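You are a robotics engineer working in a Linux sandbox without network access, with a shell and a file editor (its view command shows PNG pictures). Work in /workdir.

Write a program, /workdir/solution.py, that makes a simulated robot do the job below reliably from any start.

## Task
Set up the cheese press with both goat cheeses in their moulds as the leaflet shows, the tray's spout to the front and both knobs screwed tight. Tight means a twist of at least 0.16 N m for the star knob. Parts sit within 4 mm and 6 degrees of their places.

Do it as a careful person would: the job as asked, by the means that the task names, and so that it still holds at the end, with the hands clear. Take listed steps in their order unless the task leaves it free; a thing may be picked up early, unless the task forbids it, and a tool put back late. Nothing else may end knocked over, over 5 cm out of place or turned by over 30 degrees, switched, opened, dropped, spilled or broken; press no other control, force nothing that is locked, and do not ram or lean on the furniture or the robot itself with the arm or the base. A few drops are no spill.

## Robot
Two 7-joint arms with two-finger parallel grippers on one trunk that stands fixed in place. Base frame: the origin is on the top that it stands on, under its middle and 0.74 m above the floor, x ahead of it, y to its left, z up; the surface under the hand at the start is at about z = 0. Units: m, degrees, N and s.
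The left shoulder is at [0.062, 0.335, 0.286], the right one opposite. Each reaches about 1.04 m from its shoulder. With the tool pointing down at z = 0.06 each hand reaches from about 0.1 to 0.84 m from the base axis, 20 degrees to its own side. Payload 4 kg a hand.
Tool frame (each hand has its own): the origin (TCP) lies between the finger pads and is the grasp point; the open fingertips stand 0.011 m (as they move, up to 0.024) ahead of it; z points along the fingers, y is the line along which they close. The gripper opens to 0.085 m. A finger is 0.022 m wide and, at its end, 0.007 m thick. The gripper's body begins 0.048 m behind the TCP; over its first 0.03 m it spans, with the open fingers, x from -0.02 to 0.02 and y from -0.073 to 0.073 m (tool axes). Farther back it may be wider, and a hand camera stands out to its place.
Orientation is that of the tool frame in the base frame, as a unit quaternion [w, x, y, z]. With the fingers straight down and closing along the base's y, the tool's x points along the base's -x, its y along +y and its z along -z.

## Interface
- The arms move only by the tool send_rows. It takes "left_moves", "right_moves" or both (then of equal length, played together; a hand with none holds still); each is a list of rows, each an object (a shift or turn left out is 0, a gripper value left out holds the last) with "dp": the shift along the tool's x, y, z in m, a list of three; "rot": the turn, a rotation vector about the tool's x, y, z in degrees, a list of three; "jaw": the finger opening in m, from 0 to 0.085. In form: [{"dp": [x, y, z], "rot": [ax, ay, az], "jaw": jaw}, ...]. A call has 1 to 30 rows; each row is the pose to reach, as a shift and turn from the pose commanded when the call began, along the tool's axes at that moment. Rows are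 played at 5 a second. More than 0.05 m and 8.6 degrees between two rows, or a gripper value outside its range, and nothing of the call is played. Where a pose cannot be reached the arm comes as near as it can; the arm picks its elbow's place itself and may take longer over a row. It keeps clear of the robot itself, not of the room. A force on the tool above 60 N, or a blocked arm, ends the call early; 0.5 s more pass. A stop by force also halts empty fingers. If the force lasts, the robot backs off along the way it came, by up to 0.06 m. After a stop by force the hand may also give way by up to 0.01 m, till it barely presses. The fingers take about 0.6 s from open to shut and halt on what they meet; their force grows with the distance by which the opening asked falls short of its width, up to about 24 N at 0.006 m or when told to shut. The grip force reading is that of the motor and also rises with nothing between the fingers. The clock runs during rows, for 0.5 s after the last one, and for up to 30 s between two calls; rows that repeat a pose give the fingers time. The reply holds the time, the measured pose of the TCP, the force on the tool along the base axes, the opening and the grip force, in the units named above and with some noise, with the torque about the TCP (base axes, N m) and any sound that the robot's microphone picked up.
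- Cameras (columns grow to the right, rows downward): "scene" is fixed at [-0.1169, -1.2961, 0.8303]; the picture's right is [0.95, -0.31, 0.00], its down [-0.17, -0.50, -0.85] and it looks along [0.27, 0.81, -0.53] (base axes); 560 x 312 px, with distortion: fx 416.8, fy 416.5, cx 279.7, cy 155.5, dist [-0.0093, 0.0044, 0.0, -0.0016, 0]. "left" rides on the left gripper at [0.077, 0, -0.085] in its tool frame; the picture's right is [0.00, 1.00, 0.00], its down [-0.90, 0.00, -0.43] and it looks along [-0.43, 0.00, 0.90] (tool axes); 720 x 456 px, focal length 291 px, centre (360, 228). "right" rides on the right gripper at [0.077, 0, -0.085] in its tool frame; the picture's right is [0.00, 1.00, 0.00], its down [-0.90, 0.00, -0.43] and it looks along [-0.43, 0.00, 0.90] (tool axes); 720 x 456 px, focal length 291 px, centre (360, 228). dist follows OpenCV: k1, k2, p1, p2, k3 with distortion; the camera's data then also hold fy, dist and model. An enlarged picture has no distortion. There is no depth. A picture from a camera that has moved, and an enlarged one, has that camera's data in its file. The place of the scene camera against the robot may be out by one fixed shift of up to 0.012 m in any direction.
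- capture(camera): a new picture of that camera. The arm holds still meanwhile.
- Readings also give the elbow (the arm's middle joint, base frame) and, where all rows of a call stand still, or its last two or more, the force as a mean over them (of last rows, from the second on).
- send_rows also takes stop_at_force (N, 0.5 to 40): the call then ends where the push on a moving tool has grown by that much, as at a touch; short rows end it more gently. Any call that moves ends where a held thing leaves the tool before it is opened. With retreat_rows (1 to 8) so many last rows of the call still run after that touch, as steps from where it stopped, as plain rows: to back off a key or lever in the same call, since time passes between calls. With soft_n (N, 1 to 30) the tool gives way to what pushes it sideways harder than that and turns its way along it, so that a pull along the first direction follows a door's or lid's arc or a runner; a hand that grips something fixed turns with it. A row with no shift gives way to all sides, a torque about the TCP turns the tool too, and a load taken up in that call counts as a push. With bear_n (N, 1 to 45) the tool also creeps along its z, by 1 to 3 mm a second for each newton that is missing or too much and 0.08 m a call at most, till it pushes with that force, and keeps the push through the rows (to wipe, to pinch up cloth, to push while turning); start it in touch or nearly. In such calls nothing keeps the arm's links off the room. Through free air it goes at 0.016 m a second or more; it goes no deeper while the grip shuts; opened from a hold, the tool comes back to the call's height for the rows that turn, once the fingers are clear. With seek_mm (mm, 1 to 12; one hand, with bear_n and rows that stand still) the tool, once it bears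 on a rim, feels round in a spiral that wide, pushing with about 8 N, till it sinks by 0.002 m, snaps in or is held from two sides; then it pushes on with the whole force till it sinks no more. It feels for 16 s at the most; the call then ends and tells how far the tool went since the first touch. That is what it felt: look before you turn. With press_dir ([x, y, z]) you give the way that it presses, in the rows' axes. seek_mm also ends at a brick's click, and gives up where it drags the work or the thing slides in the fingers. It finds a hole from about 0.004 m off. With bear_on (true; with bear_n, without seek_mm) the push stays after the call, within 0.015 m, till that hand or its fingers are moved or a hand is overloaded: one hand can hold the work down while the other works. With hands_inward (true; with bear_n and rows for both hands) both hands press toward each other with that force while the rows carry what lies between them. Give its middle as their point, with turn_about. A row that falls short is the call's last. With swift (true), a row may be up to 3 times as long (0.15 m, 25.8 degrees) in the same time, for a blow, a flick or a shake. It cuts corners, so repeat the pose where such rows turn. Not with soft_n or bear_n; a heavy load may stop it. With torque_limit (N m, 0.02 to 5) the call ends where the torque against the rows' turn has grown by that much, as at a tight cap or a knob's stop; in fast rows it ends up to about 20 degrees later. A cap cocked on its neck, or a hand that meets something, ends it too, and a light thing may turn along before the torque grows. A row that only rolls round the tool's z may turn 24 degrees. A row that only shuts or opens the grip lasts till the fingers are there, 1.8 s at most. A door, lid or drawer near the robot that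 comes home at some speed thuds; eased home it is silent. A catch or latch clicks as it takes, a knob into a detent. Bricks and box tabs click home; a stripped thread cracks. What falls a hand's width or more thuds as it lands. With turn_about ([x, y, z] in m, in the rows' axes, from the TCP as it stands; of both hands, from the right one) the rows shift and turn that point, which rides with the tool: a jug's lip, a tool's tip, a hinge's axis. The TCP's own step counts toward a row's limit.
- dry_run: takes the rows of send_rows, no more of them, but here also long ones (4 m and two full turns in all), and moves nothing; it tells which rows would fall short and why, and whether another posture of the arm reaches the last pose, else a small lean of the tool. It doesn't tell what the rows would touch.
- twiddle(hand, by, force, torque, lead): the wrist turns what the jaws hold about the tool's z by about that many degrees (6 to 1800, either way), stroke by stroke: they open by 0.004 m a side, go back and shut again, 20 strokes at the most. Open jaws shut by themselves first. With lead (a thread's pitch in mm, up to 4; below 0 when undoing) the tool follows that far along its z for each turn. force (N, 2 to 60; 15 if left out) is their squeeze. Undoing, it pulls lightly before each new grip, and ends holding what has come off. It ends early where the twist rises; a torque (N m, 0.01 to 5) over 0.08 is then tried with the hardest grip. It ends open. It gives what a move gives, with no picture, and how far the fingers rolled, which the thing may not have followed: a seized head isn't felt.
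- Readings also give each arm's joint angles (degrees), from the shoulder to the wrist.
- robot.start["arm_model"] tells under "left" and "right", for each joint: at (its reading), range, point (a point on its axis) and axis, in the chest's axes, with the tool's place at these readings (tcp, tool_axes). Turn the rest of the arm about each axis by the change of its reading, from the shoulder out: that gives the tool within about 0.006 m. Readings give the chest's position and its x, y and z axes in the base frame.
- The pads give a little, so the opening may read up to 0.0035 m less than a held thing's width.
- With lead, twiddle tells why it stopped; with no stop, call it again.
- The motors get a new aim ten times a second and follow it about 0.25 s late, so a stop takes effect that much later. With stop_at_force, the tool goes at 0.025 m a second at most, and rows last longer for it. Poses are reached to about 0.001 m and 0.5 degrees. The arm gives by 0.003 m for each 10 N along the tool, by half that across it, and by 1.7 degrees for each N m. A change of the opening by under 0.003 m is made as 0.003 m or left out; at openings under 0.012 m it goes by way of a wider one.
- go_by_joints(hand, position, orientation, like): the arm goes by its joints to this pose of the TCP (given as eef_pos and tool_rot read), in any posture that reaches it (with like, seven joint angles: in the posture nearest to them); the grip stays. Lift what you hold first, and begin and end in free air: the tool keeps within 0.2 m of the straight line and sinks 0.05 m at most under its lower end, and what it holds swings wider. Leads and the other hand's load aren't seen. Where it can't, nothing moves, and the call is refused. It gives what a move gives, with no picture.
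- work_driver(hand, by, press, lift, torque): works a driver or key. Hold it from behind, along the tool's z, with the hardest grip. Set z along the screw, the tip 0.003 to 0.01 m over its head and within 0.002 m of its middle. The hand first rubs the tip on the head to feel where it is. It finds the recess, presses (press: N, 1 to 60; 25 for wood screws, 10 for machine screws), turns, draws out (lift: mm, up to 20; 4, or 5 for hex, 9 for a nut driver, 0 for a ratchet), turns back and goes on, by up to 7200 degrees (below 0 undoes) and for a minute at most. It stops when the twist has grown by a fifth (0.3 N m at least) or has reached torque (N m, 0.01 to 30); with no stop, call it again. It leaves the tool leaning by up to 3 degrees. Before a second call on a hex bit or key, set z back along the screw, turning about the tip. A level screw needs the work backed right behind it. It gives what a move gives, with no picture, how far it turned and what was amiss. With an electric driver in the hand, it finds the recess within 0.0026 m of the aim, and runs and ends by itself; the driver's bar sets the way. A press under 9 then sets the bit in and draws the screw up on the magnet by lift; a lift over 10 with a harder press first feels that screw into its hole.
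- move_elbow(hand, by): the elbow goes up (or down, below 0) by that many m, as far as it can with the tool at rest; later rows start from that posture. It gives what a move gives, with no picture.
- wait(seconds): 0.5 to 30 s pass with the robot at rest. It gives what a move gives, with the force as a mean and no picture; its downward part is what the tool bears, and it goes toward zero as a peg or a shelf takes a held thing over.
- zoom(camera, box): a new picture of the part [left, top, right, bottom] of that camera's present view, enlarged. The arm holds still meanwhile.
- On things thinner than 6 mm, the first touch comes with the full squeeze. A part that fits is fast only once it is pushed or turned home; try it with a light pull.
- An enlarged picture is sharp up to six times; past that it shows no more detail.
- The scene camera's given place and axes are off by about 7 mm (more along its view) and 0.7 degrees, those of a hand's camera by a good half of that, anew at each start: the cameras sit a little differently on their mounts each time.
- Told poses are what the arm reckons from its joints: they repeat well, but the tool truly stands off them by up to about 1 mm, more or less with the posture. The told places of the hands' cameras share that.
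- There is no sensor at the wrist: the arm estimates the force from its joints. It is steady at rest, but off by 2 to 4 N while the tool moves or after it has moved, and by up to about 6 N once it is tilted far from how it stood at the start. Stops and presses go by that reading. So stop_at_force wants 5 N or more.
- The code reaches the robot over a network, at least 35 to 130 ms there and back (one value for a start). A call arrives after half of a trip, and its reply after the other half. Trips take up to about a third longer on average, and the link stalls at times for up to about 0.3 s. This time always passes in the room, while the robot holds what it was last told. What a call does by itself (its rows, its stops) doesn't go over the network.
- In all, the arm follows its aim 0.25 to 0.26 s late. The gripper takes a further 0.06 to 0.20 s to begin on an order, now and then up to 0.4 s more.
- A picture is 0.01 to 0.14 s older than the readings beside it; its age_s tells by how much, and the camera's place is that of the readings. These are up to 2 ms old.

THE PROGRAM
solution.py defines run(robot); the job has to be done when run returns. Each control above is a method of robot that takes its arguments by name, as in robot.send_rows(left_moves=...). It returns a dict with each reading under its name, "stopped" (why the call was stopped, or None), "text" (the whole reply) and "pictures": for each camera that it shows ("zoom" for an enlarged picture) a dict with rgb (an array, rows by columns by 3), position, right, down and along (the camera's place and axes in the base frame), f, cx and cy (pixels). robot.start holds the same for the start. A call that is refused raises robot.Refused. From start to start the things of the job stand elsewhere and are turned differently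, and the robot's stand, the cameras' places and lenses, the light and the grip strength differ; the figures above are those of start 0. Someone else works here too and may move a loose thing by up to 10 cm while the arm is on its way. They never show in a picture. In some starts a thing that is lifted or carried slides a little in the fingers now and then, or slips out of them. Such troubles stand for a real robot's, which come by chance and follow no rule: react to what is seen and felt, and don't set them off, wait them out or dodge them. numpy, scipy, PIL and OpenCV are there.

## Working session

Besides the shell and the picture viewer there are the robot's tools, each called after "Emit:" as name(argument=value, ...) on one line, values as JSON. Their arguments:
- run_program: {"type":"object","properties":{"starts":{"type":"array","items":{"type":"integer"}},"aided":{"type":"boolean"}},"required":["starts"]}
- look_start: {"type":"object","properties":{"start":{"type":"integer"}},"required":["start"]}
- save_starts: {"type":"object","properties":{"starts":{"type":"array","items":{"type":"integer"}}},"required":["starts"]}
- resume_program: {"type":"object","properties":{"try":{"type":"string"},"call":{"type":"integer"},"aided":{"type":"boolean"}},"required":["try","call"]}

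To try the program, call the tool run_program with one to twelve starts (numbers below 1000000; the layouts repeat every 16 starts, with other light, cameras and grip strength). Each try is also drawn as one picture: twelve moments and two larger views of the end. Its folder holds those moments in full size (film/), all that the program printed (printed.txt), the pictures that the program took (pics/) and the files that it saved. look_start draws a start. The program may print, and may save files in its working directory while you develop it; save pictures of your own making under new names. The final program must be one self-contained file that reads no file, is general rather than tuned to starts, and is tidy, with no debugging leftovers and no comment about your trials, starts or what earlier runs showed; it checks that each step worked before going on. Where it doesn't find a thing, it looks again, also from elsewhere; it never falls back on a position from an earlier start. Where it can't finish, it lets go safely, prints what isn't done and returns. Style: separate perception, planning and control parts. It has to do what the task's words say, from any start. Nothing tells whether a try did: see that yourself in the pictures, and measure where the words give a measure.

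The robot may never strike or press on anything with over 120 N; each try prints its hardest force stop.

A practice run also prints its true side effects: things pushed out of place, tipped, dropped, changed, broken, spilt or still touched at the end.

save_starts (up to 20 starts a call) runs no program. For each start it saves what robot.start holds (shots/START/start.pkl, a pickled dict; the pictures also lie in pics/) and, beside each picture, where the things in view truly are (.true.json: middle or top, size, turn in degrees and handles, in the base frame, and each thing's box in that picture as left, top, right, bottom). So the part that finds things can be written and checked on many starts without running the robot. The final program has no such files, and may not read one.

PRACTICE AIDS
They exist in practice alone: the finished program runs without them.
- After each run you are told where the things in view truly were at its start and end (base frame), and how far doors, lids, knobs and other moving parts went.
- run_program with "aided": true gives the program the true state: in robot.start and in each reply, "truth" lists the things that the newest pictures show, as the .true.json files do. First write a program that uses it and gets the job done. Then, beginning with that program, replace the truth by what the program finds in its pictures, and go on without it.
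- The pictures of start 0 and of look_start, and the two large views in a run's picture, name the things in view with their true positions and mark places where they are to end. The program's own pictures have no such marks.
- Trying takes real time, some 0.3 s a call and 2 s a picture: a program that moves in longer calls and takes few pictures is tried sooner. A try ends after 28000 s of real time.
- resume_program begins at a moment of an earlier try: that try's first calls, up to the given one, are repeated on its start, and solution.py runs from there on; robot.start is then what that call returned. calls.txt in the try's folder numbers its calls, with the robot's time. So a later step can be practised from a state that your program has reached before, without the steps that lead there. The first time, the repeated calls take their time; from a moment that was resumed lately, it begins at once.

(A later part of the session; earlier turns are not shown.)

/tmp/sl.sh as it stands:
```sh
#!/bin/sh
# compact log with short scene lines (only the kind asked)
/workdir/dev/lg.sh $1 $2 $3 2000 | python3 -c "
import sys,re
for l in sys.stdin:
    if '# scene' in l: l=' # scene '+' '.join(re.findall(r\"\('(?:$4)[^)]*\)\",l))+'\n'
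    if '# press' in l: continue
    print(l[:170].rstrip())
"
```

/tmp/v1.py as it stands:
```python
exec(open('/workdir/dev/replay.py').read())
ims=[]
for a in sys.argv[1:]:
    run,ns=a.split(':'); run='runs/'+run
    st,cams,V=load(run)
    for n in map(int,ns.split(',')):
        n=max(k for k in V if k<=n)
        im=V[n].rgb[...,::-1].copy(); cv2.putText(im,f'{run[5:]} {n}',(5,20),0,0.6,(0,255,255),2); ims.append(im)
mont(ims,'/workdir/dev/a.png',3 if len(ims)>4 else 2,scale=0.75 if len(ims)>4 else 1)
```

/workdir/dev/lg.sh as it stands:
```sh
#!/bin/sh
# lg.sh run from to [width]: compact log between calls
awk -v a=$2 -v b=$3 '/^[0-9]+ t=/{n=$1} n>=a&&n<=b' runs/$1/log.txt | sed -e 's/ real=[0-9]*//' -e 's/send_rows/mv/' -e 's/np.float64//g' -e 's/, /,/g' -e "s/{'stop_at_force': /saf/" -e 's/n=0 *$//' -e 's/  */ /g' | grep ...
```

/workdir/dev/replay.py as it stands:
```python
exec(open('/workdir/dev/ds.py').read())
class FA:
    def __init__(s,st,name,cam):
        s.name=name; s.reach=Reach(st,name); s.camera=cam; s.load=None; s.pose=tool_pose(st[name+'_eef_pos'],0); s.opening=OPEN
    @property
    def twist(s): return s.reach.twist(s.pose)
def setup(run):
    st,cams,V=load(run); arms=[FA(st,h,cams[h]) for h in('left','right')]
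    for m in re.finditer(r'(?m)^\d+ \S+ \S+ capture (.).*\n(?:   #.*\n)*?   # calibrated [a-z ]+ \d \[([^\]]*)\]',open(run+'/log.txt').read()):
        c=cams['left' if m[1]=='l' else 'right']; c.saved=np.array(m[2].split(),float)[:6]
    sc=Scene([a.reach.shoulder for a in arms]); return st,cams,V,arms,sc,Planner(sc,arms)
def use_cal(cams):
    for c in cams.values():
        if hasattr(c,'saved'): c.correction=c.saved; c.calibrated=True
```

Emit:
run_program(starts=[16,23,26,29,22,24,28,20,17,27,30,21])

```text
start 16: the program ran to its end; ended at 890 s after 417 calls; force stops 0; side effects: none; picture: runs/024_start16/film.png
truly, at the start (base frame, m): press base middle [0.321, -0.188, 0.076], turned 87.0 degrees; whey tray middle [0.406, 0.039, 0.009], turned -100.0 degrees; drain plate middle [0.495, -0.209, 0.014], turned -12.0 degrees; cheese mould middle [0.209, 0.083, 0.028], turned 110.0 degrees; fresh goat cheese middle [0.186, -0.569, 0.027], turned -97.0 degrees; wooden follower middle [0.384, -0.409, 0.022], turned 27.0 degrees; cheese mould middle [0.289, 0.177, 0.028], turned -61.0 degrees; fresh goat cheese middle [0.3, -0.602, 0.027], turned -97.0 degrees; wooden follower middle [0.506, -0.45, 0.022], turned 32.0 degrees; press beam middle [0.127, -0.19, 0.009], turned -144.0 degrees; star knob middle [0.286, -0.401, 0.009], turned 161.0 degrees; star knob middle [0.202, -0.454, 0.009], turned -115.0 degrees; leaflet middle [0.612, 0.147, 0.133], turned -87.0 degrees
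truly, at the end (base frame, m): press base middle [0.321, -0.188, 0.076], turned 87.0 degrees; whey tray middle [0.338, -0.19, 0.04], turned 87.0 degrees; drain plate middle [0.322, -0.19, 0.049], turned -93.0 degrees; cheese mould middle [0.324, -0.154, 0.069], turned 121.0 degrees; wooden follower middle [0.325, -0.154, 0.097], turned 84.0 degrees; cheese mould middle [0.32, -0.225, 0.069], turned -124.0 degrees; wooden follower middle [0.32, -0.224, 0.097], turned 89.0 degrees; press beam middle [0.321, -0.189, 0.128], turned 87.0 degrees; star knob middle [0.325, -0.103, 0.147], turned -91.0 degrees; star knob middle [0.317, -0.273, 0.147], turned 16.0 degrees
The press is set up and both knobs are tight.
setbacks: []

start 23: the program ran to its end; ended at 104 s after 62 calls; force stops 0; side effects: none; picture: runs/024_start23/film.png
truly, at the start (base frame, m): press base middle [0.235, -0.158, 0.076], turned -110.0 degrees; whey tray middle [0.405, 0.05, 0.009], turned -89.0 degrees; drain plate middle [0.174, 0.077, 0.014], turned 96.0 degrees; cheese mould middle [0.28, 0.209, 0.028], turned 109.0 degrees; fresh goat cheese middle [0.369, -0.566, 0.027], turned -111.0 degrees; wooden follower middle [0.501, -0.321, 0.022], turned -159.0 degrees; cheese mould middle [0.294, 0.096, 0.028], turned -9.0 degrees; fresh goat cheese middle [0.453, -0.598, 0.027], turned -111.0 degrees; wooden follower middle [0.448, -0.412, 0.022], turned -166.0 degrees; press beam middle [0.415, -0.223, 0.009], turned 87.0 degrees; star knob middle [0.306, -0.363, 0.009], turned -29.0 degrees; star knob middle [0.22, -0.405, 0.009], turned -103.0 degrees; leaflet middle [0.6, 0.183, 0.133], turned -93.0 degrees; small cheese board middle [0.411, -0.582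, 0.005], turned -111.0 degrees
truly, at the end (base frame, m): press base middle [0.235, -0.158, 0.076], turned -110.0 degrees; whey tray middle [0.405, 0.05, 0.009], turned -89.0 degrees; drain plate middle [0.174, 0.077, 0.014], turned 96.0 degrees; cheese mould middle [0.28, 0.209, 0.028], turned 109.0 degrees; fresh goat cheese middle [0.369, -0.566, 0.027], turned -111.0 degrees; wooden follower middle [0.501, -0.321, 0.022], turned -159.0 degrees; cheese mould middle [0.294, 0.096, 0.028], turned -9.0 degrees; fresh goat cheese middle [0.453, -0.598, 0.027], turned -111.0 degrees; wooden follower middle [0.448, -0.412, 0.022], turned -166.0 degrees; press beam middle [0.415, -0.223, 0.009], turned 87.0 degrees; star knob middle [0.306, -0.363, 0.009], turned -29.0 degrees; star knob middle [0.22, -0.405, 0.009], turned -103.0 degrees; leaflet middle [0.6, 0.183, 0.133], turned -93.0 degrees
Not done (the front of the press was not found): tray not fitted, drain plate not fitted, mould not fitted, mould not fitted, cheese not fitted, cheese not fitted, follower not fitted, follower not fitted, beam not fitted, knob not fitted, knob not fitted, knobs not tight.
setbacks: ['37:front of press was not found', '61:front of press was not found']

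start 26: the program ran to its end; ended at 548 s after 311 calls; force stops 0; side effects: none; picture: runs/024_start26/film.png
truly, at the start (base frame, m): press base middle [0.571, -0.203, 0.076], turned 179.0 degrees; whey tray middle [0.494, -0.008, 0.009], turned 76.0 degrees; drain plate middle [0.225, 0.171, 0.014], turned 119.0 degrees; cheese mould middle [0.343, 0.201, 0.028], turned -80.0 degrees; fresh goat cheese middle [0.308, -0.546, 0.027], turned 29.0 degrees; wooden follower middle [0.31, -0.369, 0.022], turned -164.0 degrees; cheese mould middle [0.457, 0.247, 0.028], turned -36.0 degrees; fresh goat cheese middle [0.38, -0.593, 0.027], turned -112.0 degrees; wooden follower middle [0.569, -0.374, 0.022], turned -159.0 degrees; press beam middle [0.251, -0.042, 0.009], turned -26.0 degrees; star knob middle [0.272, -0.241, 0.009], turned 42.0 degrees; star knob middle [0.406, -0.375, 0.009], turned -104.0 degrees; leaflet middle [0.697, 0.161, 0.133], turned -86.0 degrees
truly, at the end (base frame, m): press base middle [0.571, -0.203, 0.076], turned 179.0 degrees; whey tray middle [0.571, -0.186, 0.04], turned 179.0 degrees; drain plate middle [0.571, -0.203, 0.049], turned 179.0 degrees; cheese mould middle [0.607, -0.204, 0.069], turned -125.0 degrees; wooden follower middle [0.31, -0.369, 0.022], turned -164.0 degrees; fresh goat cheese middle [0.608, -0.205, 0.058], turned -52.0 degrees; wooden follower middle [0.569, -0.374, 0.022], turned -159.0 degrees; press beam middle [0.251, -0.042, 0.009], turned -26.0 degrees; star knob middle [0.272, -0.241, 0.009], turned 42.0 degrees; star knob middle [0.406, -0.375, 0.009], turned -104.0 degrees; small cheese board middle [0.338, -0.576, 0.005], turned -112.0 degrees
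Not done (no cheese was found within reach): cheese not fitted, follower not fitted, follower not fitted, beam not fitted, knob not fitted, knob not fitted, knobs not tight.
setbacks: ['204:cheese does not sit on its seat', '232:no cheese was found within reach', '256:no cheese was found within reach', '284:no cheese was found within reach', '311:no cheese was found within reach']

start 29: the program ran to its end; ended at 819 s after 392 calls; force stops 0; side effects: none; picture: runs/024_start29/film.png
truly, at the start (base frame, m): press base middle [0.555, -0.217, 0.076], turned -71.0 degrees; whey tray middle [0.453, 0.047, 0.009], turned 50.0 degrees; drain plate middle [0.18, 0.082, 0.014], turned -91.0 degrees; fresh goat cheese middle [0.232, -0.587, 0.027], turned -58.0 degrees; wooden follower middle [0.155, -0.212, 0.022], turned 70.0 degrees; cheese mould middle [0.435, 0.194, 0.028], turned -91.0 degrees; fresh goat cheese middle [0.308, -0.538, 0.027], turned -58.0 degrees; wooden follower middle [0.492, -0.423, 0.022], turned 108.0 degrees; press beam middle [0.262, -0.125, 0.009], turned 78.0 degrees; star knob middle [0.343, -0.308, 0.009], turned 41.0 degrees; star knob middle [0.296, -0.395, 0.009], turned 36.0 degrees; leaflet middle [0.688, 0.174, 0.133], turned -82.0 degrees
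truly, at the end (base frame, m): press base middle [0.555, -0.217, 0.076], turned -71.0 degrees; whey tray middle [0.54, -0.222, 0.04], turned -71.0 degrees; drain plate middle [0.557, -0.217, 0.049], turned -71.0 degrees; cheese mould middle [0.545, -0.183, 0.069], turned -85.0 degrees; wooden follower middle [0.568, -0.249, 0.097], turned -120.0 degrees; cheese mould middle [0.568, -0.25, 0.069], turned -177.0 degrees; wooden follower middle [0.546, -0.183, 0.097], turned 112.0 degrees; press beam middle [0.555, -0.216, 0.128], turned -71.0 degrees; star knob middle [0.583, -0.297, 0.147], turned 8.0 degrees; star knob middle [0.527, -0.137, 0.147], turned -173.0 degrees; leaflet middle [0.688, 0.174, 0.133], turned -82.0 degrees
The press is set up and both knobs are tight.
setbacks: []

start 22: the program ran to its end; ended at 778 s after 392 calls; force stops 0; side effects: none; picture: runs/024_start22/film.png
truly, at the start (base frame, m): press base middle [0.392, 0.122, 0.076], turned -133.0 degrees; whey tray middle [0.567, 0.244, 0.009], turned -139.0 degrees; drain plate middle [0.475, 0.417, 0.014], turned -39.0 degrees; cheese mould middle [0.624, 0.472, 0.028], turned -130.0 degrees; fresh goat cheese middle [0.066, -0.098, 0.027], turned -142.0 degrees; wooden follower middle [0.268, -0.196, 0.022], turned -139.0 degrees; cheese mould middle [0.692, 0.378, 0.028], turned 179.0 degrees; fresh goat cheese middle [0.121, -0.169, 0.027], turned -142.0 degrees; wooden follower middle [0.527, 0.08, 0.022], turned 46.0 degrees; press beam middle [0.322, 0.287, 0.009], turned -161.0 degrees; star knob middle [0.204, 0.042, 0.009], turned -137.0 degrees; star knob middle [0.212, -0.104, 0.009], turned -164.0 degrees
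truly, at the end (base frame, m): press base middle [0.392, 0.122, 0.076], turned -133.0 degrees; whey tray middle [0.381, 0.133, 0.04], turned -134.0 degrees; drain plate middle [0.393, 0.121, 0.049], turned -134.0 degrees; cheese mould middle [0.37, 0.096, 0.069], turned 111.0 degrees; wooden follower middle [0.37, 0.096, 0.097], turned -63.0 degrees; cheese mould middle [0.418, 0.147, 0.069], turned -164.0 degrees; wooden follower middle [0.419, 0.147, 0.097], turned 62.0 degrees; press beam middle [0.392, 0.122, 0.128], turned -134.0 degrees; star knob middle [0.451, 0.184, 0.147], turned -71.0 degrees; star knob middle [0.334, 0.061, 0.147], turned -176.0 degrees; leaflet middle [0.814, 0.123, 0.133], turned -143.0 degrees
The press is set up and both knobs are tight.
setbacks: []

start 24: the program ran to its end; ended at 367 s after 291 calls; force stops 0; side effects: none; picture: runs/024_start24/film.png
truly, at the start (base frame, m): press base middle [0.386, 0.076, 0.076], turned -44.0 degrees; whey tray middle [0.579, 0.178, 0.009], turned -135.0 degrees; drain plate middle [0.426, 0.28, 0.014], turned -50.0 degrees; cheese mould middle [0.602, 0.447, 0.028], turned -126.0 degrees; fresh goat cheese middle [0.159, -0.198, 0.027], turned -121.0 degrees; wooden follower middle [0.444, -0.113, 0.022], turned -156.0 degrees; cheese mould middle [0.558, 0.307, 0.028], turned 51.0 degrees; fresh goat cheese middle [0.236, -0.244, 0.027], turned -121.0 degrees; wooden follower middle [-0.02, -0.152, 0.022], turned -153.0 degrees; press beam middle [0.167, 0.273, 0.009], turned 63.0 degrees; star knob middle [0.257, -0.054, 0.009], turned 111.0 degrees; star knob middle [0.213, 0.0, 0.009], turned 7.0 degrees; leaflet middle [0.736, 0.063, 0.133], turned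 -141.0 degrees
truly, at the end (base frame, m): press base middle [0.386, 0.076, 0.076], turned -44.0 degrees; whey tray middle [0.375, 0.064, 0.04], turned -44.0 degrees; drain plate middle [0.387, 0.075, 0.049], turned -44.0 degrees; cheese mould middle [0.362, 0.099, 0.069], turned 145.0 degrees; wooden follower middle [0.412, 0.05, 0.097], turned -155.0 degrees; cheese mould middle [0.412, 0.05, 0.069], turned -8.0 degrees; wooden follower middle [0.362, 0.098, 0.097], turned -93.0 degrees; press beam middle [0.167, 0.273, 0.009], turned 63.0 degrees; star knob middle [0.257, -0.054, 0.009], turned 111.0 degrees; star knob middle [0.213, 0.0, 0.009], turned 7.0 degrees
Not done (no beam was found within reach): beam not fitted, knob not fitted, knob not fitted, knobs not tight.
setbacks: ['69:drain plate is no longer there', '255:no beam was found within reach', '267:no beam was found within reach', '279:no beam was found within reach', '291:no beam was found within reach']

start 28: the program ran to its end; ended at 848 s after 416 calls; force stops 0; side effects: none; picture: runs/024_start28/film.png
truly, at the start (base frame, m): press base middle [0.385, -0.168, 0.076], turned -117.0 degrees; whey tray middle [0.391, 0.068, 0.009], turned -87.0 degrees; drain plate middle [0.206, 0.154, 0.014], turned -67.0 degrees; cheese mould middle [0.337, 0.241, 0.028], turned 17.0 degrees; fresh goat cheese middle [0.443, -0.553, 0.027], turned -90.0 degrees; wooden follower middle [0.583, -0.095, 0.022], turned -23.0 degrees; cheese mould middle [0.434, 0.204, 0.028], turned -124.0 degrees; fresh goat cheese middle [0.533, -0.553, 0.027], turned -90.0 degrees; wooden follower middle [0.665, -0.367, 0.022], turned -79.0 degrees; press beam middle [0.164,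 -0.245, 0.009], turned -96.0 degrees; star knob middle [0.362, -0.34, 0.009], turned -49.0 degrees; star knob middle [0.458, -0.431, 0.009], turned -105.0 degrees; leaflet middle [0.69, 0.186, 0.133], turned -97.0 degrees
truly, at the end (base frame, m): press base middle [0.385, -0.168, 0.076], turned -117.0 degrees; whey tray middle [0.37, -0.161, 0.04], turned -117.0 degrees; drain plate middle [0.386, -0.169, 0.049], turned -117.0 degrees; cheese mould middle [0.37, -0.2, 0.069], turned -54.0 degrees; wooden follower middle [0.402, -0.138, 0.097], turned 67.0 degrees; cheese mould middle [0.402, -0.138, 0.069], turned 165.0 degrees; wooden follower middle [0.37, -0.2, 0.097], turned -46.0 degrees; press beam middle [0.384, -0.168, 0.128], turned -117.0 degrees; star knob middle [0.346, -0.244, 0.147], turned -25.0 degrees; star knob middle [0.423, -0.092, 0.147], turned -39.0 degrees
The press is set up and both knobs are tight.
setbacks: ['212:t tool; commanded pose is now measured one']

start 20: the program ran to its end; ended at 775 s after 381 calls; force stops 0; side effects: none; picture: runs/024_start20/film.png
truly, at the start (base frame, m): press base middle [0.502, -0.291, 0.076], turned 177.0 degrees; whey tray middle [0.444, 0.082, 0.009], turned -78.0 degrees; drain plate middle [0.193, 0.093, 0.014], turned -106.0 degrees; cheese mould middle [0.231, 0.261, 0.028], turned -150.0 degrees; fresh goat cheese middle [0.291, -0.489, 0.027], turned -149.0 degrees; wooden follower middle [0.442, -0.575, 0.022], turned 0.0 degrees; cheese mould middle [0.441, 0.255, 0.028], turned 75.0 degrees; fresh goat cheese middle [0.395, -0.485, 0.027], turned -90.0 degrees; wooden follower middle [0.414, -0.051, 0.022], turned 95.0 degrees; press beam middle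 [0.245, -0.108, 0.009], turned 103.0 degrees; star knob middle [0.413, -0.176, 0.009], turned -92.0 degrees; star knob middle [0.155, -0.321, 0.009], turned 62.0 degrees; leaflet middle [0.632, 0.174, 0.133], turned -90.0 degrees; small cheese board middle [0.35, -0.485, 0.005], turned -90.0 degrees
truly, at the end (base frame, m): press base middle [0.502, -0.291, 0.076], turned 178.0 degrees; whey tray middle [0.503, -0.274, 0.04], turned 177.0 degrees; drain plate middle [0.502, -0.29, 0.049], turned -3.0 degrees; cheese mould middle [0.468, -0.288, 0.069], turned 140.0 degrees; wooden follower middle [0.469, -0.287, 0.097], turned 43.0 degrees; cheese mould middle [0.537, -0.29, 0.069], turned 11.0 degrees; wooden follower middle [0.537, -0.291, 0.097], turned 63.0 degrees; press beam middle [0.502, -0.29, 0.128], turned -2.0 degrees; star knob middle [0.587, -0.294, 0.147], turned -149.0 degrees; star knob middle [0.417, -0.287, 0.147], turned -44.0 degrees; small cheese board middle [0.35, -0.485, 0.005], turned -90.0 degrees
The press is set up and both knobs are tight.
setbacks: []

start 17: the program ran to its end; ended at 624 s after 383 calls; force stops 0; side effects: none; picture: runs/024_start17/film.png
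truly, at the start (base frame, m): press base middle [0.361, 0.196, 0.076], turned -132.0 degrees; whey tray middle [0.586, 0.309, 0.009], turned 107.0 degrees; drain plate middle [0.456, 0.509, 0.014], turned -58.0 degrees; cheese mould middle [0.642, 0.538, 0.028], turned -128.0 degrees; fresh goat cheese middle [0.195, -0.101, 0.027], turned -70.0 degrees; cheese mould middle [0.772, 0.365, 0.028], turned -124.0 degrees; fresh goat cheese middle [0.247, -0.181, 0.027], turned -136.0 degrees; wooden follower middle [0.509, 0.039, 0.022], turned 178.0 degrees; press beam middle [0.253, 0.34, 0.009], turned -171.0 degrees; star knob middle [0.251, 0.01, 0.009], turned 140.0 degrees; star knob middle [0.165, 0.012, 0.009], turned 60.0 degrees; small cheese board middle [0.215, -0.149, 0.005], turned -136.0 degrees
truly, at the end (base frame, m): press base middle [0.361, 0.196, 0.076], turned -132.0 degrees; whey tray middle [0.348, 0.207, 0.04], turned -132.0 degrees; drain plate middle [0.361, 0.196, 0.049], turned -133.0 degrees; cheese mould middle [0.385, 0.223, 0.069], turned -126.0 degrees; fresh goat cheese middle [0.386, 0.224, 0.058], turned -66.0 degrees; wooden follower middle [0.083, 0.049, 0.022], turned -18.0 degrees; cheese mould middle [0.337, 0.17, 0.069], turned 134.0 degrees; fresh goat cheese middle [0.336, 0.169, 0.058], turned -47.0 degrees; wooden follower middle [0.509, 0.039, 0.022], turned 178.0 degrees; press beam middle [0.253, 0.34, 0.009], turned -171.0 degrees; star knob middle [0.251, 0.01, 0.009], turned 140.0 degrees; star knob middle [0.165, 0.012, 0.009], turned 60.0 degrees; small cheese board middle [0.215, -0.149, 0.005], turned -136.0 degrees
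Not done (no cheese was found within reach): cheese not fitted, follower not fitted, follower not fitted, beam not fitted, knob not fitted, knob not fitted, knobs not tight.
setbacks: ['32:front of press was not found', '265:cheese does not sit on its seat', '295:no cheese was found within reach', '323:no cheese was found within reach', '354:no cheese was found within reach', '383:no cheese was found within reach']

start 27: the program ran to its end; ended at 820 s after 417 calls; force stops 0; side effects: none; picture: runs/024_start27/film.png
truly, at the start (base frame, m): press base middle [0.484, 0.143, 0.076], turned -19.0 degrees; whey tray middle [0.667, 0.264, 0.009], turned -49.0 degrees; drain plate middle [0.342, 0.37, 0.014], turned 170.0 degrees; cheese mould middle [0.621, 0.536, 0.028], turned -133.0 degrees; fresh goat cheese middle [0.079, -0.072, 0.027], turned 16.0 degrees; wooden follower middle [0.442, -0.199, 0.022], turned -21.0 degrees; cheese mould middle [0.695, 0.437, 0.028], turned -172.0 degrees; fresh goat cheese middle [0.173, -0.14, 0.027], turned 58.0 degrees; wooden follower middle [0.351, -0.06, 0.022], turned -63.0 degrees; press beam middle [0.183, 0.208, 0.009], turned -9.0 degrees; star knob middle [0.361, 0.055, 0.009], turned 179.0 degrees; star knob middle [0.25, -0.088, 0.009], turned -138.0 degrees
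truly, at the end (base frame, m): press base middle [0.484, 0.143, 0.076], turned -19.0 degrees; whey tray middle [0.478, 0.127, 0.04], turned -19.0 degrees; drain plate middle [0.483, 0.142, 0.049], turned -20.0 degrees; cheese mould middle [0.517, 0.13, 0.069], turned -166.0 degrees; wooden follower middle [0.451, 0.154, 0.097], turned 19.0 degrees; cheese mould middle [0.451, 0.154, 0.069], turned 139.0 degrees; wooden follower middle [0.517, 0.131, 0.097], turned -22.0 degrees; press beam middle [0.483, 0.143, 0.128], turned -19.0 degrees; star knob middle [0.403, 0.17, 0.147], turned 146.0 degrees; star knob middle [0.564, 0.115, 0.147], turned -94.0 degrees
The press is set up and both knobs are tight.
setbacks: ['137:mould is no longer there']

start 30: the program ran to its end; ended at 924 s after 457 calls; force stops 0; side effects: none; picture: runs/024_start30/film.png
truly, at the start (base frame, m): press base middle [0.373, -0.236, 0.076], turned -88.0 degrees; whey tray middle [0.416, 0.025, 0.009], turned -102.0 degrees; drain plate middle [0.229, 0.014, 0.014], turned -34.0 degrees; cheese mould middle [0.307, 0.268, 0.028], turned -115.0 degrees; fresh goat cheese middle [0.326, -0.654, 0.027], turned -61.0 degrees; wooden follower middle [0.531, -0.276, 0.022], turned -65.0 degrees; cheese mould middle [0.41, 0.214, 0.028], turned -27.0 degrees; fresh goat cheese middle [0.413, -0.596, 0.027], turned 85.0 degrees; wooden follower middle [0.243, -0.37, 0.022], turned -19.0 degrees; press beam middle [0.106, -0.206, 0.009], turned -5.0 degrees; star knob middle [0.259, -0.286, 0.009], turned 47.0 degrees; star knob middle [0.349, -0.482, 0.009], turned -62.0 degrees; leaflet middle [0.628, 0.155, 0.133], turned -94.0 degrees
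truly, at the end (base frame, m): press base middle [0.373, -0.236, 0.076], turned -88.0 degrees; whey tray middle [0.356, -0.237, 0.04], turned -88.0 degrees; drain plate middle [0.373, -0.236, 0.049], turned 93.0 degrees; cheese mould middle [0.375, -0.27, 0.069], turned 113.0 degrees; wooden follower middle [0.371, -0.2, 0.097], turned -48.0 degrees; cheese mould middle [0.371, -0.2, 0.069], turned -55.0 degrees; wooden follower middle [0.374, -0.27, 0.097], turned 58.0 degrees; press beam middle [0.373, -0.235, 0.128], turned -88.0 degrees; star knob middle [0.376, -0.321, 0.147], turned -9.0 degrees; star knob middle [0.369, -0.151, 0.147], turned 65.0 degrees
The press is set up and both knobs are tight.
setbacks: []

start 21: the program ran to its end; ended at 807 s after 375 calls; force stops 0; side effects: none; picture: runs/024_start21/film.png
truly, at the start (base frame, m): press base middle [0.391, -0.144, 0.076], turned 94.0 degrees; whey tray middle [0.488, 0.105, 0.009], turned -77.0 degrees; drain plate middle [0.249, 0.102, 0.014], turned 124.0 degrees; cheese mould middle [0.26, 0.242, 0.028], turned -86.0 degrees; fresh goat cheese middle [0.366, -0.619, 0.027], turned -36.0 degrees; wooden follower middle [0.603, -0.426, 0.022], turned 20.0 degrees; cheese mould middle [0.467, 0.252, 0.028], turned -68.0 degrees; fresh goat cheese middle [0.444, -0.557, 0.027], turned -58.0 degrees; wooden follower middle [0.411, -0.319, 0.022], turned 165.0 degrees; press beam middle [0.163, -0.151, 0.009], turned 107.0 degrees; star knob middle [0.258, -0.272, 0.009], turned -145.0 degrees; star knob middle [0.422, -0.45, 0.009], turned -29.0 degrees; leaflet middle [0.684, 0.118, 0.133], turned -92.0 degrees
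truly, at the end (base frame, m): press base middle [0.391, -0.144, 0.076], turned 93.0 degrees; whey tray middle [0.408, -0.143, 0.04], turned 94.0 degrees; drain plate middle [0.392, -0.144, 0.049], turned -86.0 degrees; cheese mould middle [0.39, -0.109, 0.069], turned -98.0 degrees; wooden follower middle [0.394, -0.179, 0.097], turned 83.0 degrees; cheese mould middle [0.394, -0.179, 0.069], turned -140.0 degrees; wooden follower middle [0.391, -0.109, 0.097], turned -162.0 degrees; press beam middle [0.391, -0.143, 0.128], turned 93.0 degrees; star knob middle [0.396, -0.229, 0.147], turned -158.0 degrees; star knob middle [0.386, -0.059, 0.147], turned 82.0 degrees
The press is set up and both knobs are tight.
setbacks: []
```

```bash
cd /workdir; echo 23; grep -E "labels|SETB" runs/024_start23/log.txt | cut -c1-80 | head -24; /tmp/sl.sh 024_start23 0 20 pres | grep scene; echo 17;  dev/lg.sh 024_start17 0 45 | grep -E "labels|SETB|capture" | cut -c1-80; echo 26; dev/lg.sh 024_start26 190 204 | grep -E "#|capture" | cut -c1-120; echo 17;  dev/lg.sh 024_start17 250 265 | grep -E "#|capture" | cut -c1-120
```

```text
23
   # SETBACK the front of the press was not found
   # SETBACK the front of the press was not found
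 # scene ('pres',232,-164,69,0.62)
 # scene ('pres',232,-164,69,0.62)
 # scene ('pres',232,-164,69,0.62)
 # scene ('pres',236,-157,70,0.72)
 # scene ('pres',236,-157,70,0.72)
 # scene ('pres',236,-157,70,0.72)
 # scene ('pres',236,-157,70,0.72)
 # scene ('pres',236,-157,70,0.72)
17
4 t=10.8 capture l 
 # labels 1 0.21 0.3 0.31 0.33
7 t=17.6 capture r 
11 t=27.9 capture l 
14 t=33.6 capture l 
17 t=39.4 capture l 
20 t=45.2 capture l 
23 t=50.9 capture l 
26 t=56.5 capture l 
29 t=62.3 capture l 
32 t=68.2 capture l 
 # SETBACK the front of the press was not found
38 t=76.8 capture r 
41 t=84.3 capture l 
44 t=92.8 capture l 
 # labels 1 0.26 0.36 0.38 0.34
26
 # insert cheese False 0.5 [0.1 0.1]
195 t=307.4 capture r 
 # press 0.57 0.62 0.06 [ 570.4 -203.3 -0.7] 178.73
 # measure cheese 0.44 0.3 0.89 [ 0.5 -1.8 -0.5] [0.2 0. 0. ]
198 t=313.3 capture r 
 # press 0.54 0.48 0.24 [ 570.4 -204. -0.7] 178.89
 # measure cheese 0.83 0.14 1.0 [-1. -0.2 -0.3] [ 0. -0. 0.]
201 t=319.5 capture r 
 # press 0.53 0.47 0.19 [ 569.9 -204.1 -0.3] 178.82
 # measure cheese 0.0 0.0 0.0 [-0. 0. 0.] [0. 0. 0.]
204 t=325.7 capture r 
 # press 0.54 0.48 0.24 [ 570.4 -204. -0.8] 178.89
 # measure cheese 0.78 0.14 1.0 [-0.9 -0.3 -0.3] [ 0. -0. 0.]
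 # SETBACK the cheese does not sit on its seat
17
255 t=420.6 capture r 
 # press 0.57 0.33 0.36 [360.3 194.6 0.3] -132.04
 # measure cheese 0.0 0.0 0.0 [0. 0. 0.] [0. 0. 0.]
265 t=443.2 capture l 
 # press 0.58 0.31 0.38 [360.6 196. 0.5] -132.0
 # measure cheese 0.0 0.0 0.0 [ 0. -0. 0.] [0. 0. 0.]
 # SETBACK the cheese does not sit on its seat
```

```bash
cd /workdir && python3 /tmp/v1.py 024_start23:0,20,24,28 024_start17:20,24 024_start26:196 024_start17:256 024_start24:255
```

```text
(no output)
```

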